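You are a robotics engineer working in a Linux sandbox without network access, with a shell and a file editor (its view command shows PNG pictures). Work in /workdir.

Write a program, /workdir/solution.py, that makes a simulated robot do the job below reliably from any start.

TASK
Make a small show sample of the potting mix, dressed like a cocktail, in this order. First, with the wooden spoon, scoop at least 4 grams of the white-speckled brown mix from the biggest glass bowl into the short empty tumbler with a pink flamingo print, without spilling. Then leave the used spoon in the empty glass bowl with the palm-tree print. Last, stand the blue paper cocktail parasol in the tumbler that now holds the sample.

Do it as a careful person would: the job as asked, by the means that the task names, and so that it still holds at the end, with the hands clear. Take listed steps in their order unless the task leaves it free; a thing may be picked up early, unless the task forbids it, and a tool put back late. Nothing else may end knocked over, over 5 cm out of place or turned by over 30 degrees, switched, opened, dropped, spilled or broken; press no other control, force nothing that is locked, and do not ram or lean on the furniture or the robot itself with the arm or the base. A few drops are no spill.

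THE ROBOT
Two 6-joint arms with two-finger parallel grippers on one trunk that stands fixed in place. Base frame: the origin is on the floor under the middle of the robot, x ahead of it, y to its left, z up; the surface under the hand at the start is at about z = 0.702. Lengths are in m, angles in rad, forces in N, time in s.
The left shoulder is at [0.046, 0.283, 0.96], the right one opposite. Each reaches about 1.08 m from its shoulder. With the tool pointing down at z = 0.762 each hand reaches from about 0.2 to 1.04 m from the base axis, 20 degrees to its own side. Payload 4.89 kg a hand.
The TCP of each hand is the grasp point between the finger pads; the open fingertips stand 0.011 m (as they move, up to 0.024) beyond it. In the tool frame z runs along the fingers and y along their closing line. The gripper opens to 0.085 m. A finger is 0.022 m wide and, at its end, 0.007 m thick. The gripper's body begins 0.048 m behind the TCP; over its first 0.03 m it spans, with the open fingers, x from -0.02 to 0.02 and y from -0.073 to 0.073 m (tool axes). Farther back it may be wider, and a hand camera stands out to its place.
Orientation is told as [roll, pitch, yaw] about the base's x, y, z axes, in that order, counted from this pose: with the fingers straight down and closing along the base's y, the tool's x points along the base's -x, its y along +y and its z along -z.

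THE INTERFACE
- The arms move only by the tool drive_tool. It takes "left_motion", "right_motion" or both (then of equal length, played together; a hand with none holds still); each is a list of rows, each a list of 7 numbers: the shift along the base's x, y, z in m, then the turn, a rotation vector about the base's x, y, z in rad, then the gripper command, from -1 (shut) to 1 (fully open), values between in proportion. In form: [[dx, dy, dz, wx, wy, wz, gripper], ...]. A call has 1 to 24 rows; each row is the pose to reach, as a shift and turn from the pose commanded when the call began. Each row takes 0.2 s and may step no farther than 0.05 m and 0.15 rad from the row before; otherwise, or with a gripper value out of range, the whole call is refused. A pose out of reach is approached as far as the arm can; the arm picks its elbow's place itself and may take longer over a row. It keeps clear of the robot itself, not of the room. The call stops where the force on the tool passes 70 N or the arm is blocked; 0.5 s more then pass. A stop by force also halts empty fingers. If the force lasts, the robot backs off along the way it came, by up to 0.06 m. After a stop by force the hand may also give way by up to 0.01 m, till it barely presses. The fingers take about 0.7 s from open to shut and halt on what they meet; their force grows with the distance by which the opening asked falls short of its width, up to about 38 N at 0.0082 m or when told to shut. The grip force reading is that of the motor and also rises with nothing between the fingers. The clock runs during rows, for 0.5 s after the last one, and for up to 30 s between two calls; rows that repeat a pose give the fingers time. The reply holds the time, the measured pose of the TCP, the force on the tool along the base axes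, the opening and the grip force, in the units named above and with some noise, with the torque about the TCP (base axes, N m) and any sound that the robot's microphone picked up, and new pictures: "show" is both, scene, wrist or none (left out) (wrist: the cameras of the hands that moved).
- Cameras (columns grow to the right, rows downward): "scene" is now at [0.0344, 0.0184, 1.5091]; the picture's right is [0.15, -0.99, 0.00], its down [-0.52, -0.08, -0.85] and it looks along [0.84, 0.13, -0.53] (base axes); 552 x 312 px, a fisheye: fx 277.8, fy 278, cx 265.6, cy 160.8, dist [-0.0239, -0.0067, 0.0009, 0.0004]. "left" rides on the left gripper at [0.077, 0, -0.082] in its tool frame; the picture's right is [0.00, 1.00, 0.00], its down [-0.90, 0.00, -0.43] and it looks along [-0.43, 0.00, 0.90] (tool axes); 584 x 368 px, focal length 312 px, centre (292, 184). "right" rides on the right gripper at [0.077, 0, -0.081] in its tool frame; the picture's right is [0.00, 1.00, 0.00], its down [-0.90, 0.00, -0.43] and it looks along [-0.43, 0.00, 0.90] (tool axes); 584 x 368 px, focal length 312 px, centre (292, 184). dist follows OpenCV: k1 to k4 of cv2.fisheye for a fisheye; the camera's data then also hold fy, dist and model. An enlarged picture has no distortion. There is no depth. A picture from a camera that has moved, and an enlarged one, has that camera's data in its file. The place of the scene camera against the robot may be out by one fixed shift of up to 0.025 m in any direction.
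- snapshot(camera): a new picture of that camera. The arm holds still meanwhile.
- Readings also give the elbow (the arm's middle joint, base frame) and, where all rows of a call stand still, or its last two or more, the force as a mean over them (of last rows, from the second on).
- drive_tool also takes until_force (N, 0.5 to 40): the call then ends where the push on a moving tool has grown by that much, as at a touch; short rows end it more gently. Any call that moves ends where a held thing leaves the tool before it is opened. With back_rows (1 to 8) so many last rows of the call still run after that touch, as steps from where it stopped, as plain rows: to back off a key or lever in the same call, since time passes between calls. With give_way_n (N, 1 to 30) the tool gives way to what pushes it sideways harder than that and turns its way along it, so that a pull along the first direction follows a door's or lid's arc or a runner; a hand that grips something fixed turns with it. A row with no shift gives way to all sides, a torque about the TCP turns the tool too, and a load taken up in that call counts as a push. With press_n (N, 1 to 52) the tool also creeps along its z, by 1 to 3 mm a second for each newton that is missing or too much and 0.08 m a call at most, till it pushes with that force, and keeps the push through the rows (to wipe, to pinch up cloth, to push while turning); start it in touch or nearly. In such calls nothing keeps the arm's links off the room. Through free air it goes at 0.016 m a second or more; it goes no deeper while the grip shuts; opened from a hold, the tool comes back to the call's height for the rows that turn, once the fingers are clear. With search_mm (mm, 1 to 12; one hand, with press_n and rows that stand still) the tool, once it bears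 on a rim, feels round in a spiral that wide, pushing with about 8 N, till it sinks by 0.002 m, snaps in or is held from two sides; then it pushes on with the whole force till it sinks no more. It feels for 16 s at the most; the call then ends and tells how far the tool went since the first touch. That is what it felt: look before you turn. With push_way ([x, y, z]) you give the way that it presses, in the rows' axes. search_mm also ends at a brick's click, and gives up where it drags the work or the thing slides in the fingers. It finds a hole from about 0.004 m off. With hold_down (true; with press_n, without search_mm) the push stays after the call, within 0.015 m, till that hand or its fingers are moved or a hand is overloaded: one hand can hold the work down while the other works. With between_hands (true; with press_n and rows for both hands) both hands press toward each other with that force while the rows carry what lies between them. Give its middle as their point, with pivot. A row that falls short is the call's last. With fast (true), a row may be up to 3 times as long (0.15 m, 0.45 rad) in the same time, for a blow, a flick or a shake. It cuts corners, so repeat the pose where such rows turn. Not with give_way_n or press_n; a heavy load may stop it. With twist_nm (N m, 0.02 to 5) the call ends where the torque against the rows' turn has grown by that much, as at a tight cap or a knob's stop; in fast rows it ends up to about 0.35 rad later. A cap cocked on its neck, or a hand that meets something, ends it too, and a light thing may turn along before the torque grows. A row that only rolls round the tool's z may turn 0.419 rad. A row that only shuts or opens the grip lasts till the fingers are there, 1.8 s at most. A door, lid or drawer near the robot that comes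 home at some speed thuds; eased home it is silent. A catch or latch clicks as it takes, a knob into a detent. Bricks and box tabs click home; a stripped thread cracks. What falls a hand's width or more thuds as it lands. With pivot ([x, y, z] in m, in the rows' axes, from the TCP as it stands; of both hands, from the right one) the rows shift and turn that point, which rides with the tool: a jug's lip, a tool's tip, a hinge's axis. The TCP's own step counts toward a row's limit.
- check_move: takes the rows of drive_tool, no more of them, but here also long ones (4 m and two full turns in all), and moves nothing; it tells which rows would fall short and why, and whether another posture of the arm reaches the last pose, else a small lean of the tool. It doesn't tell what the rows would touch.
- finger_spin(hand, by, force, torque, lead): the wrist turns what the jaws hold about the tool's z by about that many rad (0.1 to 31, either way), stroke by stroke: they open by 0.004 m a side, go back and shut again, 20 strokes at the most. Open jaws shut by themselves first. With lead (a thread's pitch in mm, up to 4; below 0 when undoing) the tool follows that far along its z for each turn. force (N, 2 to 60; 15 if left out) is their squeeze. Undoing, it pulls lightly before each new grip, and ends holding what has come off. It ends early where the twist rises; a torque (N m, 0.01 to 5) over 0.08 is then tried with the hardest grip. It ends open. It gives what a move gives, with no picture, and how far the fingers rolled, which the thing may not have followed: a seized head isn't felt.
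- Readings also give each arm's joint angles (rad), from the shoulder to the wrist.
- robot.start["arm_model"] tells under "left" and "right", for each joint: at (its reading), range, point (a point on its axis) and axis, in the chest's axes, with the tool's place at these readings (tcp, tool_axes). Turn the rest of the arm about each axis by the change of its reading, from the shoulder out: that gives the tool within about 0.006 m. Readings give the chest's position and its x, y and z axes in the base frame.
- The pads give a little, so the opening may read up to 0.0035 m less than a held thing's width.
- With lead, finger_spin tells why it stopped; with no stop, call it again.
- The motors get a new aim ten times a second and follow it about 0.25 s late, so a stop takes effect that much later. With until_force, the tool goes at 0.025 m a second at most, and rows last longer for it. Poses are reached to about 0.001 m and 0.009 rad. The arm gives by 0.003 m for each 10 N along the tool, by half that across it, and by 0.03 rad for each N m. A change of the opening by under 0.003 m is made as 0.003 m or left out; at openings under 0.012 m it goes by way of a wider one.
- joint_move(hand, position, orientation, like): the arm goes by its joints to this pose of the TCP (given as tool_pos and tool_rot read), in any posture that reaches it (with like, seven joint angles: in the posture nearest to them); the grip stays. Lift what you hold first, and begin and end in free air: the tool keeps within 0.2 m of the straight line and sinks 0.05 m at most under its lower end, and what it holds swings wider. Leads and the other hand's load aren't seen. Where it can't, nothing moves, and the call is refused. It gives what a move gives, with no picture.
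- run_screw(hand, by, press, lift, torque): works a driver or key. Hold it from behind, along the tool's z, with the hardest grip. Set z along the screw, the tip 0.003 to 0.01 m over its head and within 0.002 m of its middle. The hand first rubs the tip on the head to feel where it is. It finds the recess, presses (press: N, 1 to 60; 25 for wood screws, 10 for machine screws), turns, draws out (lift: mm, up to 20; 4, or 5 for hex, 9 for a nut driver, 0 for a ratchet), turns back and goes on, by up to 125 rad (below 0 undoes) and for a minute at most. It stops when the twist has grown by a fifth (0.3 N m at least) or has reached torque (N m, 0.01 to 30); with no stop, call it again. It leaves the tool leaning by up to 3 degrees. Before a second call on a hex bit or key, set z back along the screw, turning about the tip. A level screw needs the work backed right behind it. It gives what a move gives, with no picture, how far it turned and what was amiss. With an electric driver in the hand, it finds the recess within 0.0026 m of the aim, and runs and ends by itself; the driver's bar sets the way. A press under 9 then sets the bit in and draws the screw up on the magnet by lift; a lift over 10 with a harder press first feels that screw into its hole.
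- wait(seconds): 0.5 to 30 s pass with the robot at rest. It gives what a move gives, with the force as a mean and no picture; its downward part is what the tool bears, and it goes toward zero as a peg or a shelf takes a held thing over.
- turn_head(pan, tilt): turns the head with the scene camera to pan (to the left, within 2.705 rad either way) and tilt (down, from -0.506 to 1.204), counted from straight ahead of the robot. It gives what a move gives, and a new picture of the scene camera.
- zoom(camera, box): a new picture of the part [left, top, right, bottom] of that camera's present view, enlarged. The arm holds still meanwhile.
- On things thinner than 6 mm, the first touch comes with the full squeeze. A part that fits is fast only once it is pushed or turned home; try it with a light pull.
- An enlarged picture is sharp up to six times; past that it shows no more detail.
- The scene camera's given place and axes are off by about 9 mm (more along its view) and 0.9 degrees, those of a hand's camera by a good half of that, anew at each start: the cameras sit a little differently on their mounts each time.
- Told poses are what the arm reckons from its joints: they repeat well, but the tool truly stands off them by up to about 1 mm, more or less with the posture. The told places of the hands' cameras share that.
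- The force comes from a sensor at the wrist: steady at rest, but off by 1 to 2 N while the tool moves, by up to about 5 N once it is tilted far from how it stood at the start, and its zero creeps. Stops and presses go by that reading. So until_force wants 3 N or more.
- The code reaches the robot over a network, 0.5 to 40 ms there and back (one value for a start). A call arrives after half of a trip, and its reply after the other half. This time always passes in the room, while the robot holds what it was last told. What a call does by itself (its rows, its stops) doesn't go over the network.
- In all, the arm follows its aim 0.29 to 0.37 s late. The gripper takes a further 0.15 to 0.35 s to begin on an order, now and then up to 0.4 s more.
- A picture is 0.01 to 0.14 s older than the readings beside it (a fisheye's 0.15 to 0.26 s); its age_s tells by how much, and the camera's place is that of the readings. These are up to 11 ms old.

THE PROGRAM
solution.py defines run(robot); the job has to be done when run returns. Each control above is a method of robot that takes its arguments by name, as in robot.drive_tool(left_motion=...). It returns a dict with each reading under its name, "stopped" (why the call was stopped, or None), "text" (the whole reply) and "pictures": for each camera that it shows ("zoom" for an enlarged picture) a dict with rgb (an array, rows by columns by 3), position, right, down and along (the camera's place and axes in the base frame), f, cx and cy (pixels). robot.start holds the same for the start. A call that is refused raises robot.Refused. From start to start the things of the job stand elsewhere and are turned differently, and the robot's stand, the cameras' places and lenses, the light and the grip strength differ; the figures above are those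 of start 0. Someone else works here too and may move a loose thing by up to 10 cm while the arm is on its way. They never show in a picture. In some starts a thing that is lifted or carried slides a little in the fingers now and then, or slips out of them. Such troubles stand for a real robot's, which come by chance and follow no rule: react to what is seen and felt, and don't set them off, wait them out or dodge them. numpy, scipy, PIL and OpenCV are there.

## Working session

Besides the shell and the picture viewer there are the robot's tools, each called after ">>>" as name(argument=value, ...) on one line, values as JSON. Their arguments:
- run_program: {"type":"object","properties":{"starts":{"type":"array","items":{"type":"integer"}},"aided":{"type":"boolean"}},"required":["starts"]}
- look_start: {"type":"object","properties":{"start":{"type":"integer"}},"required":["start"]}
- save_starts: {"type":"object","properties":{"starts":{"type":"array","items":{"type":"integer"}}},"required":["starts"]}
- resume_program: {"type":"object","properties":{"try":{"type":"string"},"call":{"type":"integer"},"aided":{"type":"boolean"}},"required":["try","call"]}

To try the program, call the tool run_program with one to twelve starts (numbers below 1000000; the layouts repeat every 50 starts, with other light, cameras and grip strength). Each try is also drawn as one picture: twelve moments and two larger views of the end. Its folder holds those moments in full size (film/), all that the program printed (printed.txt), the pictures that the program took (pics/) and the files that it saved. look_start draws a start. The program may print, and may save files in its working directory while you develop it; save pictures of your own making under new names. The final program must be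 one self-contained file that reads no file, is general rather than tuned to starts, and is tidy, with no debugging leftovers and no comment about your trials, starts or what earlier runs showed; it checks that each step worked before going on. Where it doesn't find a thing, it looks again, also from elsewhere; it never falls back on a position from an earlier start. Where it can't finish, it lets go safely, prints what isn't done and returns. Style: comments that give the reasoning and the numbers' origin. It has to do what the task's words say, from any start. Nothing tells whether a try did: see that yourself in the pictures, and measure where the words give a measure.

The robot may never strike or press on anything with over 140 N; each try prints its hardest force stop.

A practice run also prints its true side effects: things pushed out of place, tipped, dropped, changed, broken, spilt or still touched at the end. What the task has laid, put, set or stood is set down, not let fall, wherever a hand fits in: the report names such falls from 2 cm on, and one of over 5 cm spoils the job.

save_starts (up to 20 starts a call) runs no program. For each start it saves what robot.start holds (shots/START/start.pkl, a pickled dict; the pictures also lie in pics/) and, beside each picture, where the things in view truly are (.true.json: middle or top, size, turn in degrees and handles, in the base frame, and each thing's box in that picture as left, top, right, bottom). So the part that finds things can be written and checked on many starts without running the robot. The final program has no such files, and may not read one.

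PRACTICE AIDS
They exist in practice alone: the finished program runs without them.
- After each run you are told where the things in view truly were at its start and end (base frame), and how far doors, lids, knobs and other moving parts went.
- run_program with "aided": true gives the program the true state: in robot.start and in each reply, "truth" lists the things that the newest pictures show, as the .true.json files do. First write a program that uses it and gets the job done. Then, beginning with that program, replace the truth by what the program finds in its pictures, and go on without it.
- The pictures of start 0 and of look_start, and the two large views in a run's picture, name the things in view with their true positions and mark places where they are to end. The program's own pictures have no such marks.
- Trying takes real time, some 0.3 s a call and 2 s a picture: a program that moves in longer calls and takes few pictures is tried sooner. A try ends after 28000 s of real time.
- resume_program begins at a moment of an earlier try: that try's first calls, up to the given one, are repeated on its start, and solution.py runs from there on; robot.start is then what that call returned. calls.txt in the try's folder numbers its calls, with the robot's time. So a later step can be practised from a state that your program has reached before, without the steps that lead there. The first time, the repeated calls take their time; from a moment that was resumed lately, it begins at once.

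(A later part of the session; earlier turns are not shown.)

```bash
cd /workdir && cat src/c_things.py
```

```text
# ---------------------------------------------------------------- glassware

def fit_rim(view, glass, place):
    """Refine the middle of a rim. Gives it, and how much of the rim shows."""
    points, tangents = circle(glass.radius)
    best = at(place, glass.rim)
    for scale in (0.005, 0.0025):
        best, quality = climb(lambda g: view.edges(g[:, None] + points, tangents, scale).mean(1),
                              best, [scale / 2, scale / 2, 0])
    return best, quality


def find_rims(view, glass, place, half, count=4):
    """Rims of this size near a place, as (middle, quality), the best first."""
    peaks = scan(view, at(place, glass.rim), half, [circle(glass.radius, 120)], count)
    return sorted((fit_rim(view, glass, p) for p, _ in peaks), key=lambda fit: -fit[1])


def print_share(view, glass, middle, colour):
    """The share of the glass's wall that shows this colour."""
    wall = [at(middle, FLOOR + k * (glass.rim - FLOOR))
            + circle(glass.floor + np.sqrt(k) * (glass.radius - glass.floor), 120)[0]
            for k in np.linspace(0.2, 0.9, 20)]
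    return view.has(colour, np.array(wall)).mean()


def is_described(view, glass, middle):
    """Whether the glass at this place is the one that the task describes."""
    if glass is BIG:
        mix = at(middle, MIX) + disc(0.07)
        return view.has("brown", mix).mean() > 0.25 and view.has("white", mix).mean() > 0.03
    # The table shows through an empty one; half way up, since its floor may glare.
    empty = view.has("wood", at(middle, FLOOR + 0.04) + disc(glass.floor)).mean() > 0.25
    return empty and print_share(view, glass, middle, "green" if glass is EMPTY else "pink") > 0.015


def count_grains(view, middle):
    """A count of the grains in the tumbler, seen from above, that errs low:
    hidden grains are missed, and white ones, which look like glints, left out."""
    share = view.has("brown", at(middle, FLOOR + GRAIN) + disc(TUMBLER.floor)).mean()
    return share * (2 * TUMBLER.floor / GRAIN) ** 2


# ---------------------------------------------------------------- spoon

# The spoon's pose is that of its tip, on the handle's middle line. Its x axis
# points out of the tip, and the head's hollow faces along its z axis.

def spoon_point(pose, back=SPOON_LENGTH / 2):
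    """The point of the handle's middle line this far behind the tip."""
    return pose[:3] - back * axes_of(pose)[:, 0]


def spoon_outline(poses, eye, length=SPOON_LENGTH):
    """Silhouette points and tangents for many poses, seen from eye."""
    axes = axes_of(poses).transpose(0, 2, 1)
    tip, along = poses[:, None, :3], axes[:, :1]
    a, b = SPOON_HEAD
    angles = np.linspace(-2.8, 2.8, 40)  # the neck takes the rest of the oval
    c, s = np.cos(angles), np.sin(angles)
    points = [tip + np.stack([a * (c - 1), b * s, 0 * c + 0.005], -1) @ axes]
    tangents = [unit(np.stack([-a * s, b * c, 0 * c], -1)) @ axes]
    back = np.arange(0.09, length - 0.008, 0.01)[:, None]
    middle = tip - back * along
    # The handle widens from 0.011 at the neck to 0.013 at its end.
    side = unit(np.cross(along, middle - eye)) * (0.0049 + 0.0054 * back)
    for sign in (1, -1):
        points.append(middle + sign * side)
        tangents.append(np.broadcast_to(along, middle.shape))
    return np.concatenate(points, 1), np.concatenate(tangents, 1)


def spoon_rim(pose):
    """Points round the spoon as seen from above."""
    return spoon_outline(pose[None], pose[:3] + UP)[0][0]


def spoon_match(views, poses, scale, length=SPOON_LENGTH):
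    return np.mean([v.edges(*spoon_outline(poses, v.eye, length), scale).mean(1) for v in views], 0)


def fit_spoon(views, pose, length=SPOON_LENGTH):
    """Refine the pose of a resting spoon; gives it and the fit's quality. Its
    height and pitch stay as they are unless there are two views to tell them."""
    to_tip = pose_of((length / 2, 0, 0))
    best = compose(pose, -to_tip)
    free = len(views) > 1
    for scale in (0.005, 0.002):
        steps = scale * np.array([0.5, 0.5, 0.5 * free, 4, 4 * free, 0])
        best, quality = climb(lambda g: spoon_match(views, compose(g, to_tip), scale, length), best, steps)
    return compose(best, to_tip), quality


def measure_spoon(views, pose):
    """As fit_spoon, from a view from above and another. Seen aslant on the table,
    its shadow can pass for it, so if it may be lying flat the first view decides."""
    pose, quality = fit_spoon(views, pose)
    tip, end = (views[0].on_plane(views[0].project(spoon_point(pose, back)), TABLE + HANDLE)
                for back in (0, SPOON_LENGTH))
    flat, _ = fit_spoon(views[:1], pose_of(tip, np.arctan2(tip[1] - end[1], tip[0] - end[0])))
    return flat if spoon_match(views, flat[None], 0.002)[0] > 0.7 * quality else pose, quality


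def find_spoons(view, place, half, glass=None):
    """Spoons near a place, as (pose, quality), the best first: lying on the
    table, or else leaning in a glass. The head and neck are looked for first."""
    # The height of the head's middle, and the pitch. In a bowl the handle leans
    # on the rim, and the head rests on the floor or on the mix.
    height, pitch = {None: (TABLE + HANDLE, 0), BIG: (MIX + 0.008, deg(22)),
                     EMPTY: (FLOOR + 0.022, deg(29))}[glass]
    to_tip = pose_of((SPOON_HEAD[0], 0, 0))
    poses = compose(np.array([pose_of(heading=h, pitch=pitch) for h in deg(np.arange(0, 360, 7.5))]), to_tip)
    middle = at(place, height)
    shapes = []
    for points, tangents in zip(*spoon_outline(poses, view.eye - middle, NECK)):
        flat, ahead = (view.on_plane(view.project(middle + p), height) - middle
                       for p in (points, points + 1e-3 * tangents))
        shapes.append((flat, unit(ahead - flat)))
    fits = []
    for spot, k in scan(view, middle, half, shapes, 5):
        pose, quality = fit_spoon([view], poses[k] + pose_of(spot))
        # Other things can have such an outline, but not the colour as well.
        wood = view.has("wood", spoon_point(pose, np.linspace(0.01, NECK)[:, None])).mean()
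        fits.append((pose, quality * min(1, wood / 0.7)))
    return sorted(fits, key=lambda fit: -fit[1])


def spoon_hold(back, lean, depth):
    """The hand's pose in the spoon's axes: it grips this far behind the tip,
    leans toward the handle's end, and has the handle depth beyond its TCP."""
    back, lean, depth = np.broadcast_arrays(back, lean, depth)
    return np.stack([-back - depth * np.sin(lean), 0 * back, depth * np.cos(lean),
                     0 * back, -lean, 0 * back], -1)


def fit_hold(view, hand, hold):
    """Refine the hand's hold on the spoon; gives it and the fit's quality. The
    spoon may have slid or pivoted between the pads. Its depth can't be told
    from the camera's own error, so a shift across it is let be."""
    lean = -hold[4]
    back, depth = -hold[0] - hold[2] * np.tan(lean), hold[2] / np.cos(lean)
    across = pose_of(unit(np.cross(axes_of(compose(hand, inverse(hold)))[:, 0], hand[:3] - view.eye)))

    def score(g, scale):
        poses = compose(hand, inverse(spoon_hold(g[:, 0], g[:, 1], depth)))
        # Seen from behind, a slide looks much like a pivot, so a change has to earn
        # its keep: least for a slide backward, which is the way that the mix pushes.
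        slide, pivot = g[:, 0] - back, abs(g[:, 1] - lean)
        doubt = np.maximum(9 * slide, -3 * slide) + 0.3 * np.minimum(pivot, 0.15) + 0.02 * (g[:, 2] / 0.004) ** 2
        return spoon_match([view], poses + g[:, 2:] * across, scale) - doubt

    guesses = np.array(list(itertools.product(back + np.arange(-0.024, 0.013, 0.003),
                                              lean + deg(np.arange(-9, 48, 1.5)),
                                              np.arange(-0.004, 0.005, 0.002))))
    best = guesses[np.argmax(score(guesses, 0.003))]
    best, quality = climb(lambda g: score(g, 0.002), best, [0.001, 0.01, 0.001])
    return spoon_hold(best[0], best[1], depth), quality


# ---------------------------------------------------------------- parasol

# The parasol's pose is that of the middle of its paper's edge; its z axis runs
# up the stick.

COMPASS = circle(1, 48)[0][:, :2]
PAPER = np.vstack([circle(CANOPY)[0], APEX * UP])


def canopy_reach(view):
    """How far the largest blue patch reaches, in pixels, in each direction of the
    compass; or None. A patch that runs out of the picture doesn't count, since
    its size is unknown."""
    blue = np.uint8(view.masks["blue"])
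    # From below, the ribs cut the paper into sectors, which are joined again.
    joint = np.ones((max(5, int(np.sqrt(blue.sum()) / 7)) | 1,) * 2)
    patches, _ = cv2.findContours(cv2.morphologyEx(blue, cv2.MORPH_CLOSE, joint),
                                  cv2.RETR_EXTERNAL, cv2.CHAIN_APPROX_SIMPLE)
    corner = np.array(blue.shape[::-1]) - 1
    edge = max((p for p in patches if np.all((p > 0) & (p < corner))), key=cv2.contourArea, default=None)
    if edge is None or cv2.contourArea(edge) < 40:
        return None
    # However blurred, the true edge lies half way between the tones on its two sides.
    patch = cv2.fillConvexPoly(0 * blue, cv2.convexHull(edge), 1)
    near, around = (cv2.dilate(patch, np.ones((size, size))) > 0 for size in (5, 13))
    tone = blur(view.rgb[..., 2] - view.rgb[..., 0], 0.7)
    half = (np.median(tone[patch * blue > 0]) + np.median(tone[around & ~near])) / 2
    pixels = np.argwhere(near & (tone > max(half, 5)))[:, ::-1] + 0.5
    return (pixels @ COMPASS.T).max(0) if len(pixels) else None


def guess_canopy(view):
    """A rough place from one view, or None. The paper's width tells its distance."""
    reach = canopy_reach(view)
    if reach is None:
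        return None
    pixel, width = 2 * reach @ COMPASS / len(COMPASS), (reach + np.roll(reach, len(COMPASS) // 2)).max()
    place = view.eye + view.rays(pixel) * 2 * CANOPY * view.focal / width
    return place if place[2] > TABLE + 0.02 else view.on_plane(pixel, TABLE + 0.02)


def fit_canopy(views, poses):
    """Refine guesses of the parasol's pose. Gives the best, and the usual miss of
    the paper's outline, which is endless where a view shows no paper. One view
    can't tell which way it leans, so that is only fitted to two or more."""
    reaches = [canopy_reach(view) for view in views]
    if any(reach is None for reach in reaches):
        return poses[0], np.inf
    free = np.eye(6)[[0, 1, 2, 4, 5] if len(views) > 1 else [0, 1, 2]]

    def refine(pose):
        def misfit(x):
            guess = compose(pose, x @ free)
            paper = guess[:3] + turn_of(guess).apply(PAPER)
            return np.concatenate([((view.project(paper) @ COMPASS.T).max(0) - reach) / view.pixels_per_m(pose[:3])
                                   for view, reach in zip(views, reaches)])

        rough = least_squares(misfit, np.zeros(len(free)))
        # Where fingers hide the paper's edge, the outline's miss counts for little.
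        fit = least_squares(misfit, rough.x, loss="cauchy", f_scale=0.0003)
        return fit.cost, compose(pose, fit.x @ free), float(np.median(np.abs(fit.fun)))

    return min(map(refine, poses), key=lambda fit: fit[0])[1:]


def measure_canopy(views, place):
    """As fit_canopy, for a parasol that may stand, lie or be upside down."""
    leans = itertools.product(range(0, 360, 90), (30, 75, 110))
    fit = fit_canopy(views, [pose_of(place, *deg(lean)) for lean in leans])

    def likeness(fit):
        """The paper's outline is much the same either way up. But from the side the
        stick shows, and its top is 0.9 blue while the ribs leave 0.7 of its underside."""
        middle, axes = fit[0][:3], axes_of(fit[0])
        stick = middle - np.linspace(0.03, 0.075, 20)[:, None] * axes[:, 2]
        paper = middle + disc(0.8 * CANOPY) @ axes.T
        return sum(view.edges(stick, axes[:, 2], 0.004).mean()
                   + 2 * unit(view.eye - middle) @ axes[:, 2] * (view.has("blue", paper).mean() - 0.8)
                   for view in views)

    return max(fit, fit_canopy(views, [compose(fit[0], pose_of(roll=np.pi))]), key=likeness)


def tilt_of(pose):
    return np.arccos(np.clip(axes_of(pose)[2, 2], -1, 1))


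def parasol_hold(height, lean, corner=0.0):
    """The hand's pose in the parasol's axes: its fingers lean this far from the
    stick, and their tips meet it at this height, corner off their middle."""
    return compose(pose_of(height * UP, pitch=lean), pose_of((-np.sign(lean) * corner, 0, FINGERTIP)))
```

```bash
cd /workdir && cat src/d_robot.py src/z_dev.py
```

```text
# ---------------------------------------------------------------- the robot

def gripper_shell():
    """Points on the gripper and on its camera's underside, in the hand's axes,
    with the fingers open just enough for the spoon's handle."""
    heights = np.arange(0, 0.141, 0.005)
    bends = (0, 0.030, 0.046, 0.086, 0.100, 0.110)  # above the fingertips
    across = np.interp(heights, bends, (0.021, 0.023, 0.047, 0.067, 0.067, 0.038))
    along = np.interp(heights, bends, (0.011, 0.011, 0.015, 0.020, 0.020, 0.038))
    layers = [square(1, 0.2) * (x, y, 0) + (z - FINGERTIP) * UP for x, y, z in zip(along, across, heights)]
    layers.append(square(0.02, 0.004) + CAMERA_AT - 0.012 * UP)
    return np.reshape(layers, (-1, 3))


GRIPPER = gripper_shell()


def gripper_at(hand):
    return hand[:3] + turn_of(hand).apply(GRIPPER)


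def clearance(points, glassware):
    """The least distance of the points from any (glass, middle); below zero,
    they meet it. Nothing gets under a bowl's flare from above, so its outside
    counts as upright, while its inside narrows by 0.3 of the depth."""
    gaps = []
    for glass, middle in glassware:
        out = np.linalg.norm(points[:, :2] - middle[:2], axis=1) - glass.radius
        above = points[:, 2] - glass.rim
        beside = np.maximum(out, 0.3 * np.minimum(above, 0) - out) - 0.002
        gaps.append(np.where((beside > 0) & (above > 0), np.hypot(beside, above), np.maximum(beside, above)))
    return np.min(gaps)


def crowding(points, glassware, views):
    """A cost for bringing these points among the things on the table; endless if
    they meet a glass. Other things are no taller than the glassware, and a place
    is surely free of them where a camera sees bare wood behind it."""
    room = clearance(points, glassware)
    doubt = np.mean((points[:, 2] < BIG.rim) * (1 - np.max([v.has("wood", points) for v in views], 0)))
    return 7 * doubt + 100 * max(0, 0.012 - room) if room > 0.002 else np.inf


def enlarged(robot, camera, lens, offset, reach):
    """An enlarged picture of the square at offset from the lens's centre."""
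    size = np.array(lens["rgb"].shape[1::-1])
    reach = min(reach, size.min() / 2)
    middle = np.clip(offset + (lens["cx"], lens["cy"]), reach, size - reach)
    box = [int(edge) for edge in (*(middle - reach), *(middle + reach))]
    return robot.zoom(camera=camera, box=box)["pictures"]["zoom"]


class Head:
    """The scene camera. It takes in the whole table without turning, so one
    correction holds for all its pictures."""

    def __init__(self, robot):
        self.robot = robot
        self.lens = robot.turn_head(pan=0.0, tilt=0.85)["pictures"]["scene"]
        self.error = (np.eye(3), np.zeros(3))

    def picture(self, point, half):
        sight = point - self.lens["position"]
        x, y, z = (sight @ self.lens[k] for k in ("right", "down", "along"))
        # In a fisheye, the distance from the centre goes with the angle.
        offset = self.lens["f"] * np.arctan2(np.hypot(x, y), z) * unit([x, y + 1e-9])
        return enlarged(self.robot, "scene", self.lens, offset, self.lens["f"] * half / np.linalg.norm(sight))

    def look(self, point, half):
        return View(self.picture(point, half), *self.error)

    def match(self, places):
        """Correct the camera by rims whose places are known. The rims fit better
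        as the correction improves, so it is repeated. Gives whether all agree."""
        pictures = [self.picture(place, glass.radius + 0.08) for glass, place in places.items()]
        eye = np.array(self.lens["position"])
        for _ in range(3):
            turn, shift = self.error
            seen = np.array([find_rims(View(picture, turn, shift), glass, place, 0.06)[0][0]
                             for picture, (glass, place) in zip(pictures, places.items())])
            self.error, agreed = head_error(eye, (seen - eye - shift) @ turn + eye, np.array([*places.values()]))
        return agreed


class Arm:
    """One arm with its gripper and camera. Moves are given as poses of the thing
    that it holds, or of the hand while that is empty."""

    def __init__(self, robot, side):
        self.robot, self.side = robot, side
        self.lens = robot.start["pictures"][side]
        self.mount = pose_of()
        # Beside the work and out of the head camera's way.
        self.rest = pose_of((0.40, 0.45 if side == "left" else -0.45, 1.12))
        self.width = OPEN
        self.release()
        self.note(robot.start)

    def release(self):
        self.hold = pose_of()  # the hand's pose in the held thing's axes
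        self.taken_at = None   # that thing's pose when it was taken

    @property
    def place(self):
        return compose(self.pose, inverse(self.hold))

    def note(self, reply):
        self.pose = np.r_[reply[self.side + "_tool_pos"], reply[self.side + "_tool_rot"][::-1]]
        self.gap = reply[self.side + "_opening"]

    def rows(self, poses):
        turns = (turn_of(poses) * turn_of(self.pose).inv()).as_rotvec()
        grip = np.full((len(poses), 1), 2 * self.width / OPEN - 1)
        return {self.side + "_motion": np.hstack([poses[:, :3] - self.pose[:3], turns, grip]).tolist()}

    def drive(self, poses, **options):
        """One call. Gives False if it ended at a touch that was asked for."""
        reply = self.robot.drive_tool(**self.rows(poses), **options)
        self.note(reply)
        stopped = reply["stopped"] or ""
        # Shut on nothing, the opening reads under 0.001; on the knob, 0.003.
        if self.taken_at is not None and ("left the tool" in stopped or self.gap < 0.0015):
            self.release()
            raise Slipped
        if "as much as was asked" in stopped:
            return False
        if stopped or np.linalg.norm(self.pose[:3] - poses[-1, :3]) > 0.015:
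            raise GiveUp(f"the {self.side} arm stopped short ({stopped or 'out of reach'})")
        return True

    def curve(self, waypoints):
        """The hand's smooth way through waypoints, as a function on 0 to 1."""
        knots = np.array([self.place, *waypoints])
        # The wrist can't turn through the heading that points back at its shoulder.
        ahead = -0.3 * np.sign(self.rest[1])
        knots[:, 3] = (knots[:, 3] - ahead + np.pi) % (2 * np.pi) + ahead - np.pi
        marks = np.cumsum(np.r_[0, 0.3 + np.maximum(row_sizes(knots), row_sizes(compose(knots, self.hold)))])
        way = PchipInterpolator(marks / marks[-1], knots)
        return lambda shares: compose(way(shares), self.hold)

    def reaches(self, *waypoints):
        poses = self.curve(waypoints)(np.linspace(0, 1, 25)[1:])
        return "every row is in reach" in self.robot.check_move(**self.rows(poses))["text"]

    def move(self, *waypoints, pace=0.9, touch=None):
        """Move at no more than pace times the top speed. Each call starts and ends
        gently. With touch, stop at so many N, and give False if that happened."""
        way = self.curve(waypoints)
        for count in itertools.count(2):
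            calls = -(-count // 24)
            eased = (1 - np.cos(np.linspace(0, np.pi, -(-count // calls) + 1)[1:])) / 2
            poses = way((np.arange(calls)[:, None] + eased).ravel() / calls)
            if row_sizes(np.vstack([self.pose, poses])).max() <= pace:
                break
        options = {"until_force": touch} if touch else {}
        return all(self.drive(part, **options) for part in np.split(poses, calls))

    def route(self, target, height=0.97):
        """Waypoints up, across and down. The height clears the plant beside the
        bowls. Up there, the lower pitch keeps the wrist nearer, which spares reach."""
        over = [pose_of(at(p, height), p[3], min(p[4], target[4]), p[5])
                for p in (self.place, target) if p[2] < height - 0.01]
        return [*over, target] if apart(self.place, target) > 0.03 else [target]

    def travel(self, target, pace=0.9):
        self.move(*self.route(target), pace=pace)

    def fingers(self, width):
        self.release()
        self.width = width
        self.drive(np.tile(self.pose, (4, 1)))

    def take(self, hold, thickness):
        """Shut on a thing. Gives whether it is held; if not, it opens again."""
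        width = self.width
        self.fingers(0)
        # The pads give, so the opening may read up to 0.0035 short.
        if not max(0.002, thickness - 0.004) < self.gap < thickness + 0.003:
            self.fingers(width)
            return False
        self.hold = hold
        self.taken_at = self.place
        return True

    def put(self, place):
        """Set the held thing down from above, let go of it and rise."""
        self.move(place, touch=3)
        place = self.place
        self.fingers(AJAR)
        self.move(raised(self.pose, 0.1))
        return place

    def put_back(self):
        """Return the held thing, high enough for it to hang loose on the way."""
        self.move(*self.route(raised(self.taken_at, 0.1), height=1.07), pace=0.6)
        self.put(self.taken_at)

    def park(self):
        if apart(self.pose, self.rest) > 0.01:
            self.travel(self.rest)

    def look(self, point=None, half=None):
        """The camera's whole view, or an enlarged one around a point."""
        axes = axes_of(self.pose) @ CAMERA_AXES
        if point is None:
            picture = self.robot.snapshot(camera=self.side)["pictures"][self.side]
        else:
            local = (point - self.pose[:3] - axes_of(self.pose) @ CAMERA_AT) @ axes
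            scale = self.lens["f"] / local[2]
            picture = enlarged(self.robot, self.side, self.lens, scale * local[:2], scale * half)
        return View(picture, axes @ axes_of(self.mount) @ axes.T, axes @ self.mount[:3])

    def face(self, point):
        """Bring the camera to look at a point, from a height that keeps the fingers
        over the plants: down on near things, and at a slant on far ones. Gives
        False, and stays, if that is out of reach."""
        slant = np.clip(1.3 * (point[0] - 0.4), 0, 0.8)
        distance = max(0.3, (1.08 - point[2]) / np.cos(slant))
        # The camera looks 0.45 rad off the fingers; 0.4 keeps the point clear of them.
        camera = compose(pose_of(point, pitch=-slant), pose_of(distance * UP, pitch=0.4))
        hand = compose(camera, pose_of(-CAMERA_AT))
        if not self.reaches(hand):
            return False
        self.width = OPEN
        self.travel(hand)
        return True

    def step(self, shift):
        """Shift the hand for a second view, if that is in reach."""
        aside = self.pose + pose_of(shift)
        return self.reaches(aside) and self.move(aside)

    def calibrate(self):
        """Picture the open fingers against three parts of the table."""
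        pictures = []
        for y, pitch in ((0.30, 0.6), (0.38, 0.8), (0.45, 0.5)):
            self.move(pose_of((0.36, y * np.sign(self.rest[1]), 1.08), pitch=pitch))
            pictures.append(self.robot.snapshot(camera=self.side)["pictures"][self.side])
        self.mount = mount_error(pictures)
        self.park()


def row_sizes(poses):
    """The steps between poses, as shares of a row's limits (0.05 m, 0.15 rad)."""
    return np.maximum(np.linalg.norm(np.diff(poses[:, :3], axis=0), axis=1) / 0.05,
                      (turn_of(poses[1:]) * turn_of(poses[:-1]).inv()).magnitude() / 0.15)




# ================================================================ DEV ONLY
import pickle, sys, time, traceback
np.set_printoptions(suppress=True, linewidth=200, precision=3)
DEV = dict(truth={}, t=0.0, n=0, job=None, pos={})
NAMES = {BIG: 'big palm-print bowl', EMPTY: 'medium palm-print bowl', TUMBLER: 'flamingo tumbler'}
LOG = open('log.txt', 'w')
def log(*a):
    print('%5.1f' % DEV['t'], *a, file=LOG, flush=True)
def mm(x): return np.round(np.array(x) * 1000).astype(int)
def dg(x): return np.round(np.degrees(x), 1)
def tc(name):
    t = DEV['truth'].get(name); return None if t is None else np.array(t['centre'])
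def stack(): return '>'.join(f.name for f in traceback.extract_stack() if f.name in Job.__dict__)
class Spy:
    def __init__(s, robot): s.r = robot; s.start = robot.start; s.Refused = robot.Refused; s.see(robot.start)
    def see(s, rep):
        DEV['t'] = rep.get('time_s', DEV['t'])
        for t in rep.get('truth') or []:
            k = t['name'] + ('2' if t['name'] == 'flamingo tumbler' and t['centre'][0] > 0.8 else '')
            DEV['truth'][k] = t; c = np.array(t['centre']); j = DEV['job']
            held = j and ((k == 'wooden spoon' and j.right.taken_at is not None) or (k == 'paper cocktail parasol' and j.left.taken_at is not None))
            if k in DEV['pos'] and np.linalg.norm(c - DEV['pos'][k]) > (0.004 if 'spoon' in k or 'parasol' in k else 0.0012) and not held: log('   * MOVED', k, mm(c - DEV['pos'][k]), 'tilt', t.get('tilt'), stack())
            DEV['pos'][k] = c
    def __getattr__(s, n):
        f = getattr(s.r, n)
        def g(**k):
            rep = f(**k); s.see(rep)
            if rep.get('stopped'): log('   stop:', rep['stopped'][:40], stack())
            if DEV.get('chk') and n == 'check_move' and 'every row' not in rep['text']: log('   check:', rep['text'][-DEV.get('chk', 60):].replace('\n', ' '))
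            if n == 'drive_tool':
                for l in rep['text'].split('\n'):
                    if 'reach' in l or 'sound' in l or 'heard' in l: log('   text:', l[:150], stack())
            return rep
        return g
def patch(owner, name, after):
    f = owner[name] if isinstance(owner, dict) else getattr(owner, name)
    def g(*a, **k):
        r = f(*a, **k); after(r, *a, **k); return r
    if isinstance(owner, dict): owner[name] = g
    else: setattr(owner, name, g)
def keep(v, who, *a, **k):
    j = DEV['job']; DEV['n'] += 1; v.n = DEV['n']
    pickle.dump(dict(rgb=np.uint8(v.rgb), axes=v.axes, eye=v.eye, focal=v.focal, centre=v.centre, cam=getattr(who, 'side', 'head'), stack=stack(), truth=dict(DEV['truth']),
                     right=j.right.pose, left=j.left.pose, hold=j.right.hold, spoon=j.spoon, places={g.name: p for g, p in j.places.items()}, t=DEV['t']), open('v%03d.pkl' % DEV['n'], 'wb'))
def spoon_err(pose):
    t = DEV['truth'].get('wooden spoon')
    if t is None: return ''
    return 'err c', mm((np.array(t['centre']) - pose[:3]) @ axes_of(pose) + [0.1495, 0, -0.002]).tolist(), 'h', mm((np.array(t['handles'][0]) - pose[:3]) @ axes_of(pose) + [0.2095, 0, 0]).tolist()
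def par_err(pose):
    c = tc('paper cocktail parasol')
    return '' if c is None else mm((c - pose[:3]) @ axes_of(pose) + [0, 0, 0.0322])
def gerr(g, p):
    c = tc(NAMES[g]); return '' if c is None else mm((p - c)[:2])
patch(Head, 'look', keep); patch(Arm, 'look', keep)
patch(Arm, 'calibrate', lambda r, s: log('mount', s.side, mm(s.mount[:3]), dg(s.mount[3])))
patch(Head, 'match', lambda r, s, p: log('head', r, mm(s.error[1]), *[(g.name, mm(q)[:2].tolist(), gerr(g, q)) for g, q in p.items()]))
patch(Job, 'track', lambda r, s, g, v: log('  track', v.n, g.name, r if not r else mm(r), 'q %.2f' % fit_rim(v, g, s.places[g])[1], gerr(g, s.places[g])))
patch(Job, 'find_spoon', lambda r, s: log('spoon', r[0].n, mm(s.spoon[:3]), dg(s.spoon[3:5]), 'q %.2f' % spoon_match(r, s.spoon[None], 0.002)[0], *spoon_err(s.spoon)))
patch(Job, 'spoon_lies_still', lambda r, s: log('  still', DEV['n'], r))
patch(Job, 'grip_spoon', lambda r, s, h: log('grip', r, mm(h[[0, 2]]), dg(-h[4]), mm(s.right.hold[[0, 2]]), dg(-s.right.hold[4]), s.right.gap, *(spoon_err(s.right.place) if r else '')))
patch(globals(), 'fit_hold', lambda r, v, hand, h: log('  hold', v.n, mm(r[0][[0, 2]]), dg(-r[0][4]), 'q %.2f' % r[1], *spoon_err(compose(hand, inverse(r[0])))))
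patch(globals(), 'fit_canopy', lambda r, vs, p: log('  canopy', vs[-1].n, len(vs), mm(r[0][:3]), dg(tilt_of(r[0])), DEV['truth'].get('paper cocktail parasol', {}).get('tilt'), 'miss %.1f' % (r[1] * 1000), par_err(r[0])))
patch(Job, 'easiest', lambda r, s, p, h, v=None: log('  easiest', len(h), r if r is None else (mm(r[1][:3]), dg(compose(*r)[3:]))))
patch(Job, 'lay_spoon', lambda r, s, g: log('laid', g.name, dg(s.spoon[4]), *spoon_err(s.spoon)))
patch(Job, 'scoop', lambda r, s, swing: (s.head.look(s.right.place[:3], 0.08), log('scooped', DEV['n'])))
patch(Job, 'pour', lambda r, s: log('poured'))
patch(Job, 'grains_in_tumbler', lambda r, s: (log('count', DEV['n'], '%.1f' % r), print('count %.1f' % r)))
patch(Job, 'take_parasol', lambda r, s, p: log('parasol taken', r is not None, s.left.gap, '' if r is None else par_err(compose(s.left.pose, inverse(r)))))
patch(Job, 'set_parasol', lambda r, s, h, side: log('parasol set', dg(side), par_err(r)))
_init = Job.__init__
def _job_init(s, robot): _init(s, robot); DEV['job'] = s
Job.__init__ = _job_init
_run = run
def run(robot):
    t0 = time.time()
    try: _run(Spy(robot))
    except Exception: traceback.print_exc(file=LOG); print(traceback.format_exc()[-600:])
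    log('end; real %.0f s' % (time.time() - t0))
```

```bash
cd /workdir && sed -n 1,330p src/e_job.py
```

```text
# ---------------------------------------------------------------- the job

# A fit's quality is the share of the outline that shows. Clutter and wood grain
# reach about 0.25; things in plain view give 0.45 and more.
LIKELY, SURE = 0.25, 0.36

# A grain weighs a third of a gram or more, so 12 make the 4 g. The count of
# them errs low by about a fifth, which is the margin.
ENOUGH = 12

# The working hold has the handle right across the pads and just clear of the
# hand camera. The fingers then fit inside the big bowl.
WORKING_HOLDS = [spoon_hold(back, deg(36), 0.008) for back in (0.14, 0.135, 0.13)]
# The fingertips take the parasol's knob right down to its paper: straight on if
# it stands; and if it lies, at the paper's own slope and just clear of it, since a
# touch would send it skidding. Where the knob is out of reach, they take the stick:
# near its tip and deeply, or higher up and less so where a glass or the table is close.
# Their leans keep the camera off the table when the parasol is laid down.
STANDING_HOLDS = [parasol_hold(APEX - 0.0005, 0)]
LYING_HOLDS = [parasol_hold(APEX + 0.001, lean, 0.005) for lean in deg([-22, 22])]
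STICK_HOLDS = [[compose(parasol_hold(height - STICK_TIP, lean), pose_of(-depth * UP))
                for lean in deg([-115, -100, 100, 115, 130])]
               for height, depth in ((0.035, 0.012), (0.047, 0.007), (0.06, 0.007))]

# Ways of the spoon's tip, as (ahead of the glass's middle, height, pitch in
# degrees, and perhaps roll).
# The scoop dives in steeply, pushes on with the handle just over the rim, and
# levels out as it rises. Rocking it then sheds what would fall off on the way.
OVER_MIX = [(0.04, BIG.rim + 0.07, 5), (0.01, MIX + 0.06, 32)]
SCOOP = [(-0.003, MIX + 0.030, 40), (-0.003, MIX + 0.010, 40), (0.024, MIX - 0.022, 38),
         (0.048, MIX - 0.029, 32), (0.066, MIX - 0.020, 25), (0.072, MIX + 0.005, 17),
         (0.062, MIX + 0.035, 7), (0.050, MIX + 0.065, 0)]
SHED = [(0.05, MIX + 0.065, 3, 15), (0.05, MIX + 0.065, 3, -15), (0.05, MIX + 0.065, 0), (0.03, MIX + 0.10, -3)]
# The load lies from 0.04 behind the tip to 0.01 beyond it. The pour starts with
# that over the opening, and dips the tip in as it tilts, so nothing can roll
# off outside. The grains cling up to about 60 degrees.
OVER_TUMBLER = [(r, TUMBLER.rim + z, p) for r, z, p in ((-0.02, 0.07, -3), (0.015, 0.03, 1))]
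POUR = [(r, TUMBLER.rim + z, p) for r, z, p in (
    (0.015, 0.019, 6), (0.015, 0.0, 20), (0.014, -0.010, 30), (0.012, -0.018, 40), (0.009, -0.024, 50),
    (0.005, -0.028, 60), (0.001, -0.030, 70), (-0.004, -0.032, 82))]
OUT_OF_TUMBLER = [(r, TUMBLER.rim + z, p) for r, z, p in ((-0.006, 0.02, 80), (0.02, 0.07, 20))]
# The pour heaps the mix up toward 120 degrees; these sides of the floor stay bare.
BARE_SIDES = deg([-150, 30, -60])
# In a bowl it is let go with the head and the handle a few mm over their rests.
RESTS = {BIG: (0.055, MIX - 0.003, 20), EMPTY: (0.050, FLOOR + 0.002, 32)}


def tries(count, trouble):
    """Count off attempts, and give up when none is left."""
    yield from range(count)
    raise GiveUp(trouble)


class Job:
    def __init__(self, robot):
        self.left, self.right = Arm(robot, "left"), Arm(robot, "right")
        self.head = Head(robot)
        self.places = {}     # the middle of each glass's rim, as last seen
        self.spoon = None    # its pose when it last rested
        self.bad_grips = []  # places of the gripper that gave no hold on the spoon

    # ------------------------------------------------------------ finding

    def overviews(self):
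        """Views of the table with their middles: from the head, and for as long
        as the caller goes on asking, from the hands."""
        for spots in ([(0.45, -0.05), (0.80, -0.02)], [(0.55, -0.35), (0.55, 0.30)]):
            self.left.park()
            self.right.park()
            yield from [(self.head.look(at(spot, 0.75), 0.3), spot) for spot in spots]
        for spot in itertools.product((0.35, 0.6, 0.85), (-0.3, -0.05, 0.2)):
            arm = self.left if spot[1] > 0 else self.right
            if arm.face(at(spot, 0.75)):
                view = arm.look()
                arm.park()
                yield view, spot

    def find_glassware(self):
        """Pick the three glasses out, and measure each from close by."""
        places = {}
        for view, spot in self.overviews():
            for glass in (TUMBLER, EMPTY, BIG):
                for place, quality in [] if glass in places else find_rims(view, glass, spot, 0.3):
                    if quality > LIKELY and is_described(view, glass, place) and self.right.face(place):
                        place, quality = find_rims(self.right.look(), glass, place, 0.12)[0]
                        if quality > SURE:
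                            places[glass] = place
                            break
            if len(places) == 3:
                return places
        raise GiveUp("not found: " + ", ".join(g.name for g in (TUMBLER, EMPTY, BIG) if g not in places))

    def survey(self):
        self.left.calibrate()
        self.right.calibrate()
        # The cameras only disagree if something was moved between their looks.
        for _ in tries(3, "the cameras don't agree on where the glassware is"):
            self.places = self.find_glassware()
            self.right.park()
            if self.head.match(self.places):
                return

    def track(self, glass, view):
        """Update a glass's place. Gives how far it has moved; None if unseen."""
        old = self.places[glass]
        new, quality = fit_rim(view, glass, old)
        if quality > LIKELY and apart(new, old) < 0.004:
            return 0.0
        new, quality = find_rims(view, glass, old, 0.12)[0]
        if quality < SURE:
            return None
        self.places[glass] = new
        return apart(new, old)

    def track_near(self, point, view):
        """Update the places of the glasses by a point. Gives whether any has moved."""
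        return any([self.track(glass, view) for glass, place in self.places.items()
                    if apart(place, point) < glass.radius + 0.2])

    def glass_stands(self, glass, arm, view=None):
        """Whether a glass is seen where it was, by the head or else by a hand."""
        moved = self.track(glass, view or self.head.look(self.places[glass], glass.radius + 0.13))
        if moved is None:
            moved = self.track(glass, arm.look())
        return moved is not None and moved < 0.004

    def glassware_near(self, place, view):
        """The task's glasses and any small bowls, as (glass, middle)."""
        small = [(SMALL, middle) for middle, quality in find_rims(view, SMALL, place, 0.25) if quality > SURE]
        return [*self.places.items(), *small]

    def bowl_with(self, pose):
        """The bowl that a spoon at this pose leans in, if any."""
        head = spoon_point(pose, SPOON_HEAD[0])
        return next((glass for glass in (BIG, EMPTY) if apart(head, self.places[glass]) < glass.radius - 0.02
                     and head[2] < glass.rim and pose[4] > deg(8)), None)

    def spoon_guesses(self):
        """Rough poses of the spoon: where it was left, then wherever it shows."""
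        if self.spoon is not None:
            yield self.spoon
        for view, spot in self.overviews():
            fits = find_spoons(view, spot, 0.3)[:2]
            for glass in (BIG, EMPTY):
                if view.shows(self.places[glass]):
                    fits += find_spoons(view, self.places[glass], glass.radius, glass)[:1]
            yield from (pose for pose, quality in sorted(fits, key=lambda fit: -fit[1]) if quality > LIKELY)

    def find_spoon(self):
        """Measure the resting spoon from two sides. Gives those views."""
        for guess in self.spoon_guesses():
            if not self.right.face(spoon_point(guess)):
                continue
            views = [self.right.look()]
            fits = [fit_spoon(views, guess), *find_spoons(views[0], guess, 0.15, self.bowl_with(guess))]
            pose, quality = max(fits, key=lambda fit: fit[1])
            # A step across the handle shows how high each part of it is.
            across = level(pose[3] + np.pi / 2)
            if quality > LIKELY and self.right.step(-0.1 * across * np.sign(across @ (1, 1, 0))):
                views.append(self.right.look())
                pose, quality = measure_spoon(views, pose)
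                # Clutter seldom fits in both views, so a little less will do.
                if quality > SURE - 0.05:
                    self.spoon = pose
                    self.track_near(spoon_point(pose), views[0])
                    return views
        raise GiveUp("the spoon is nowhere to be seen")

    # ------------------------------------------------------------ the spoon

    def close_in(self, arm, stages, all_still, pace=0.9):
        """Go through stages with a look at each. If something has been moved
        meanwhile, back out to the first of them and give False."""
        way_back = []
        for stage in stages:
            (arm.move if way_back else arm.travel)(stage, pace=pace)
            if not all_still():
                if way_back:
                    arm.move(*way_back, pace=pace)
                return False
            way_back.insert(0, stage)
        return True

    def spoon_lies_still(self):
        """Whether the resting spoon and the glassware by it are where they were. The
        gripper may hide them, so only what is plainly seen elsewhere has moved."""
        view = self.head.look(spoon_point(self.spoon), 0.28)
        if self.track_near(self.right.pose, view):
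            return False

        def shift(pose):
            return apart(spoon_point(pose, SPOON_HEAD[0]), spoon_point(self.spoon, SPOON_HEAD[0]))

        pose, quality = fit_spoon([view], self.spoon)
        if quality < LIKELY or shift(pose) > 0.012:
            pose, quality = find_spoons(view, self.spoon, 0.15, self.bowl_with(self.spoon))[0]
        return quality < SURE or shift(pose) < 0.012

    def way_out(self, glassware):
        """The shift that draws the lying spoon from under a bowl's flare; lifted
        straight up, it would shove the bowl."""
        shift = np.zeros(3)
        for glass, middle in [] if self.bowl_with(self.spoon) else glassware:
            nearest = min(spoon_rim(self.spoon) - middle, key=lambda offset: np.hypot(*offset[:2]))
            under = glass.radius + 0.003 - np.hypot(*nearest[:2])
            if 0 < under < glass.radius - glass.floor and nearest[2] < -0.04:
                shift += under * unit(at(nearest, 0))
        return shift

    def carrying_holds(self, glassware, views):
        """Holds on the resting spoon that leave the gripper room, the best first.
        Behind 0.21 the fingers stay outside a bowl that the spoon is laid in."""
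        rated, way_out = [], self.way_out(glassware)
        for back, lean in itertools.product(np.arange(0.10, 0.261, 0.01), deg(np.arange(-20, 31, 10))):
            # As deep a hold as the table allows.
            sunk = TABLE - gripper_at(compose(self.spoon, spoon_hold(back, lean, 0.010)))[:, 2].min()
            hold = spoon_hold(back, lean, 0.010 + max(0, sunk) / np.cos(self.spoon[4] - lean))
            points = gripper_at(compose(self.spoon, hold))
            # Leaning fingers get only a corner on a lying handle, and that holds it
            # badly far from its balance point at 0.12.
            weakness = abs(lean) * (0.5 + 10 * abs(back - 0.12) * (sunk > 0))
            cost = (crowding(points, glassware, views) + 50 * max(0, 0.002 - clearance(points + way_out, glassware))
                    + weakness + 3 * abs(back - 0.22) + 0.4 * (back < 0.205)
                    + sum(np.linalg.norm(points.mean(0) - bad) < 0.02 for bad in self.bad_grips))
            if cost < np.inf:
                rated.append((cost, hold))
        rated.sort(key=lambda pair: pair[0])
        return [hold for cost, hold in rated if cost < rated[0][0] + 0.7]

    def working_holds(self):
        """Working holds that the spoon allows as it rests."""
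        return [hold for hold in WORKING_HOLDS if self.bowl_with(self.spoon) is BIG
                and clearance(gripper_at(compose(self.spoon, hold)), self.places.items()) > 0.003]

    def first_in_reach(self, holds, *glasses):
        """The first hold in which the arm reaches over the spoon and, with 0.015 to
        spare, over its rest in these bowls."""
        poses = [raised(self.spoon, 0.14)]
        for glass in glasses:
            ahead, _, pitch = RESTS[glass]
            poses += self.tip_way(glass, [(ahead + 0.015, glass.rim, pitch)])
        return next((h for h in holds if all(self.right.reaches(compose(p, h)) for p in poses)), None)

    def grip_spoon(self, hold):
        """Gives whether the spoon is in the hand."""
        arm = self.right
        grip = compose(self.spoon, hold)
        arm.width = AJAR
        # Down among the glassware by short steps, so that the hand can still draw
        # back from a glass that is on the move.
        if not self.close_in(arm, [raised(grip, up) for up in np.linspace(0.14, 0.03, 5)], self.spoon_lies_still):
            return False
        # Over the table the fingertips feel for it, then rise by what they gain
        # in length as they shut.
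        on_table = gripper_at(grip)[:, 2].min() < TABLE + 0.003
        if not arm.move(raised(grip, -0.005 * on_table), touch=4):
            arm.move(raised(arm.pose, 0.002))
        if arm.pose[2] > grip[2] + 0.007:
            self.bad_grips.append(gripper_at(grip).mean(0))
        elif self.spoon_lies_still() and arm.take(hold, 2 * HANDLE):
            return True
        arm.move(raised(grip, 0.14))
        return False

    def carry_spoon(self, views, glass):
        """Take the resting spoon to a bowl. If it lies so hemmed in that no hold
        suits both ends of the way, it is only moved to where there is more room."""
        arm, glassware = self.right, self.glassware_near(spoon_point(self.spoon), views[0])
        holds = self.carrying_holds(glassware, views)
        through = self.first_in_reach(holds, glass)
        hold = self.first_in_reach(holds) if through is None else through
        if hold is None or not self.grip_spoon(hold):
            return
        if self.bowl_with(self.spoon) is None:
            arm.move(arm.place + pose_of(self.way_out(glassware) + 0.003 * UP), touch=4)
            arm.move(raised(arm.place, 0.2), pace=0.7)
            self.check_hold(self.head.look(spoon_point(arm.place), 0.22))
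        if through is not None:
            return self.lay_spoon(glass)

        def cost(pose):
            hands = [gripper_at(compose(pose, h)) for h in (hold, spoon_hold(0.22, 0, 0.02))]
            return crowding(np.vstack([spoon_rim(pose), *hands]), glassware, views)

        flat = pose_of(at(self.spoon, TABLE + HANDLE), self.spoon[3])
        aside = min((flat + pose_of(shift) for shift in square(0.08, 0.02).reshape(-1, 3)), key=cost)
        arm.travel(raised(aside, 0.03), pace=0.7)
        self.spoon = arm.put(aside)

    def check_hold(self, view):
        """Allow for how the spoon now sits in the hand. If it has swung far down,
        the hold is too weak, and it is put back to be taken another way."""
        arm = self.right
        hold, quality = fit_hold(view, arm.pose, arm.hold)
        if quality > 0.17 and arm.hold[4] - hold[4] > deg(20):
            self.bad_grips.append(gripper_at(compose(arm.taken_at, arm.hold)).mean(0))
            arm.put_back()
            raise Slipped
        if quality > 0.17:
            arm.hold = hold

    def glass_and_hold(self, glass):
        """Look at a glass and the held spoon. Gives whether the glass stands where it did."""
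        view = self.head.look((self.places[glass] + self.right.pose[:3]) / 2, 0.22)
        # Once the spoon dips, the gripper hides its head.
        if self.right.place[4] < deg(10):
            self.check_hold(view)
        return self.glass_stands(glass, self.right, view)

    def tip_way(self, glass, way, swing=0.0):
        """Spoon poses along a way, in an upright plane through a glass's middle,
        or swung aside from that about the near rim."""
        x, y, _ = self.places[glass] - (0.046, -0.283, 0)
        # The far bowls are best reached along the line from the shoulder. By the
        # near tumbler the arm clears its trunk with the spoon pointing left and back.
        heading = deg(120) if glass is TUMBLER else np.arctan2(y, x) + deg(5)
        near = self.places[glass] - glass.radius * level(heading)
        heading += swing
        return [pose_of(at(near, z) + (glass.radius + ahead) * level(heading), heading, *deg(angles))
                for ahead, z, *angles in way]

    def bring_spoon(self, glass, way, pace, swing=0.0):
        """Bring the held spoon to a glass by stages, following it if it is moved."""
        for _ in tries(6, f"the {glass.name} doesn't stay in sight and in place"):
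            if self.close_in(self.right, self.tip_way(glass, way, swing), lambda: self.glass_and_hold(glass), pace):
                return

    def lay_spoon(self, glass):
        """Set the held spoon down with its head in a bowl and its handle on the rim."""
        arm = self.right
```

```bash
cd /workdir && sed -n '331,$p' src/e_job.py
```

```text
        ahead, height, pitch = RESTS[glass]
        self.bring_spoon(glass, [(ahead - 0.01, glass.rim + 0.07, 5), (ahead, glass.rim + 0.012, pitch)], pace=0.7)
        # Fingers that would meet the rim keep the handle higher.
        rests = self.tip_way(glass, [(ahead, height, pitch + more) for more in range(0, 20, 2)])
        free = (r for r in rests if clearance(gripper_at(compose(r, arm.hold)), self.places.items()) > 0.003)
        self.spoon = arm.put(next(free, rests[-1]))

    def take_spoon_to_work(self):
        """Only fingertips can take a spoon off the table, and in them it would
        pivot. So it is first laid in the big bowl, where its handle stands free."""
        for _ in tries(8, "no hold on the spoon"):
            views = self.find_spoon()
            hold = self.first_in_reach(self.working_holds(), BIG)
            if hold is None:
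                self.carry_spoon(views, BIG)
            elif self.grip_spoon(hold):
                return

    def scoop(self, swing):
        self.bring_spoon(BIG, OVER_MIX, 0.6, swing)
        self.right.move(*self.tip_way(BIG, SCOOP, swing), pace=0.3, touch=10)
        self.right.move(*self.tip_way(BIG, SHED, swing), pace=0.6)

    def pour(self):
        self.bring_spoon(TUMBLER, OVER_TUMBLER, pace=0.9)
        self.right.move(*self.tip_way(TUMBLER, POUR), pace=0.35)
        self.right.move(*self.tip_way(TUMBLER, OUT_OF_TUMBLER), pace=0.7)

    def grains_in_tumbler(self):
        for _ in tries(3, "the tumbler is out of sight"):
            if self.left.face(self.places[TUMBLER]) and self.glass_stands(TUMBLER, self.left):
                view = self.left.look(self.places[TUMBLER], 0.05)
                self.places[TUMBLER], _ = fit_rim(view, TUMBLER, self.places[TUMBLER])
                self.left.park()
                return count_grains(view, self.places[TUMBLER])

    def fill_tumbler(self):
        for count in tries(6, "too little mix has reached the tumbler"):
            try:
                self.take_spoon_to_work()
                # A scoop leaves a furrow, so further ones go to either side of it.
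                self.scoop(swing=deg((0, 12, -12)[count % 3]))
                self.pour()
                self.lay_spoon(BIG)
            except Slipped:
                self.spoon = None
                self.right.park()
            if self.grains_in_tumbler() >= ENOUGH:
                return

    def leave_spoon(self):
        for _ in tries(8, "the spoon doesn't come to rest in the empty bowl"):
            views = self.find_spoon()
            if self.bowl_with(self.spoon) is EMPTY:
                self.right.park()
                return
            try:
                self.carry_spoon(views, EMPTY)
            except Slipped:
                self.spoon = None

    # ------------------------------------------------------------ the parasol

    def measure_parasol(self, place):
        """Its pose from two close views, or None if it isn't there. Where the paper
        shows edge-on or shaded, the fit fails, and further sides are tried."""
        arm = self.left
        if not arm.face(place):
            return None
        views = [arm.look(place, 0.12)]
        place = guess_canopy(views[0])
        for shift in [] if place is None else [(-0.03, -0.12, 0), (0, 0.24, 0), (0.1, -0.12, 0)]:
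            if arm.step(shift):
                view = arm.look(place, 0.065)
                pose, miss = min((measure_canopy([other, view], place) for other in views), key=lambda fit: fit[1])
                if miss < 0.001:
                    # No part of it can lie below the table.
                    lowest = turn_of(pose).apply([*PAPER, -STICK_TIP * UP])[:, 2].min()
                    return raised(pose, max(0, TABLE - pose[2] - lowest))
                views.append(view)
        return None

    def find_parasol(self, *last_seen):
        for place in itertools.chain(last_seen, (guess_canopy(view) for view, _ in self.overviews())):
            pose = None if place is None else self.measure_parasol(place)
            if pose is not None:
                return pose
        raise GiveUp("the parasol is nowhere to be seen")

    def easiest(self, poses, holds, view=None):
        """Of these poses of the parasol and holds, turned any way about its stick, the
        pair in reach that has the hand most upright, ahead and on its own side.
        With a view, it also keeps the gripper off the things in it."""
        arm = self.left
        glassware = view and poses and self.glassware_near(poses[0], view)

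        def cost(pair):
            hand = compose(*pair)
            points = gripper_at(hand)
            # The wrist's turn ends near the headings that point back at its shoulder.
            if points[:, 2].min() < TABLE + 0.001 or not deg(-150) < hand[3] < deg(120):
                return np.inf
            wrist = compose(hand, pose_of(0.25 * UP))
            return (2 * tilt_of(hand) + 0.2 * abs(hand[3]) + 2 * apart(wrist, arm.rest)
                    + (crowding(points, glassware, [view]) if view else 0))

        def in_reach(hand):
            """Both from above and along the fingers."""
            return all(arm.reaches(*arm.route(near), hand)
                       for near in (raised(hand, 0.1), compose(hand, pose_of(0.11 * UP))))

        turned = [compose(pose_of(heading=turn), hold) for hold in holds for turn in deg(range(0, 360, 15))]
        best = sorted(itertools.product(poses, turned), key=cost)[:30]
        return next((pair for pair in best if cost(pair) < np.inf and in_reach(compose(*pair))), None)

    def take_parasol(self, pose):
        """Gives the hand's hold on it, or None if it wasn't caught."""
        arm, views = self.left, []
        tilt = tilt_of(pose)
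        stands = tilt < deg(45)
        view = None if stands else arm.look()
        choices = [STANDING_HOLDS] if stands else [LYING_HOLDS] * int(tilt < deg(100)) + STICK_HOLDS
        _, hold = next(filter(None, (self.easiest([pose], holds, view) for holds in choices)), (None, None))
        if hold is None:
            return None

        def still():
            """The looks on the way in also measure it anew, and better. The fingers
            may hide much of a fallen one."""
            nonlocal pose
            view = arm.look(pose[:3], 0.055)
            seen, miss = fit_canopy([view], [pose])
            if miss > 0.001:
                return not stands
            if np.linalg.norm(seen[:3] - pose[:3]) > (0.006 if views else 0.015):
                return False
            views.append(view)
            pose, _ = fit_canopy(views, [seen])
            return True

        def short_of_grip(by):
            return compose(compose(pose, hold), pose_of(by * UP))

        arm.width = 0.02
        if not self.close_in(arm, map(short_of_grip, (0.11, 0.06, 0.02)), still):
            return None
        arm.move(short_of_grip(0), touch=3)
        taken = arm.take(pose_of(), KNOB)
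        # Out of a glass it is drawn along its stick.
        arm.move(short_of_grip(0.115) if stands else raised(arm.pose, 0.115), pace=0.6)
        return hold if taken else None

    def lay_parasol(self, hold):
        """Held by its stick, it is laid on its side on bare table, so that its knob
        can be taken. About 0.42 ahead, the hand has room to lean either way."""
        arm = self.left
        middle = at((0.42, self.places[TUMBLER][1] + 0.2), TABLE)
        view = self.head.look(middle, 0.2)

        def cost(spot):
            return crowding(spot + disc(0.08), self.places.items(), [view]) + apart(spot, middle)

        for spot in sorted(middle + square(0.06, 0.03).reshape(-1, 3), key=cost)[:8]:
            # Its ribs touch the table, and its tip is 0.01 over it.
            poses = [pose_of(spot + 0.032 * UP, heading, deg(75)) for heading in deg(range(0, 360, 45))]
            pair = self.easiest([p for p in poses if self.easiest([p], LYING_HOLDS, view)], [hold], view)
            if pair is not None:
                arm.travel(raised(compose(*pair), 0.1))
                arm.put(compose(*pair))
                return pair[0]
        raise GiveUp("no room to lay the parasol down")

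    def set_parasol(self, hold, side):
        """So little mix can't hold it up, and let go in the middle it would swing
        far over. So its tip is set near the wall, and its stick against the rim."""
        arm = self.left

        def upright(tip_height):
            return pose_of(at(self.places[TUMBLER], tip_height + STICK_TIP))

        _, hold = self.easiest([upright(FLOOR)], [hold]) or (None, None)
        if hold is None:
            raise GiveUp("the tumbler is out of reach")
        for _ in tries(6, "the tumbler doesn't stay in sight and in place"):
            stages = [compose(upright(TUMBLER.rim + up), hold) for up in (0.06, 0.012)]
            if self.close_in(arm, stages, lambda: self.glass_stands(TUMBLER, arm)):
                break
        arm.move(compose(upright(FLOOR + 0.035), hold))
        tip = at(self.places[TUMBLER], FLOOR + 0.001) + 0.020 * level(side)
        pose = compose(pose_of(tip, 0, deg(7) * np.cos(side), -deg(7) * np.sin(side)), pose_of(STICK_TIP * UP))
        arm.put(compose(pose, hold))
        return pose

    def in_tumbler(self, pose):
        tip = compose(pose, pose_of(-STICK_TIP * UP))
        self.glass_stands(TUMBLER, self.left)
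        return apart(tip, self.places[TUMBLER]) < TUMBLER.radius + 0.005 and tip[2] < TUMBLER.rim - 0.03

    def stand_parasol(self):
        pose, settings = self.find_parasol(), 0
        for _ in tries(14, "the parasol doesn't come to stand in the tumbler"):
            was_set = False
            with suppress(Slipped):
                hold = self.take_parasol(pose)
                if hold is not None and hold[2] < 0:
                    pose = self.lay_parasol(hold)
                elif hold is not None:
                    pose, was_set = self.set_parasol(hold, BARE_SIDES[settings % 3]), True
                    settings += 1
            pose = self.find_parasol(pose[:3])
            # If it has slid along the rim into a deep lean, another side is tried.
            if was_set and self.in_tumbler(pose) and (tilt_of(pose) < deg(20) or settings >= 3):
                self.left.park()
                return

    def let_go(self):
        """Put back whatever a hand still holds, and draw the hands clear."""
        for arm in (self.right, self.left):
            with suppress(GiveUp, Slipped, arm.robot.Refused):
                if arm.taken_at is not None:
                    arm.put_back()
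            with suppress(GiveUp, Slipped, arm.robot.Refused):
                arm.park()


def run(robot):
    job = Job(robot)
    steps = [("find the glassware", job.survey),
             ("scoop the sample into the tumbler", job.fill_tumbler),
             ("leave the spoon in the empty bowl", job.leave_spoon),
             ("stand the parasol in the tumbler", job.stand_parasol)]
    for count, (_, step) in enumerate(steps):
        try:
            step()
        except (GiveUp, robot.Refused) as trouble:
            print(f"Stopped: {trouble}. Not done:", "; ".join(name for name, _ in steps[count:]))
            job.let_go()
            return
    print("Done.")
```

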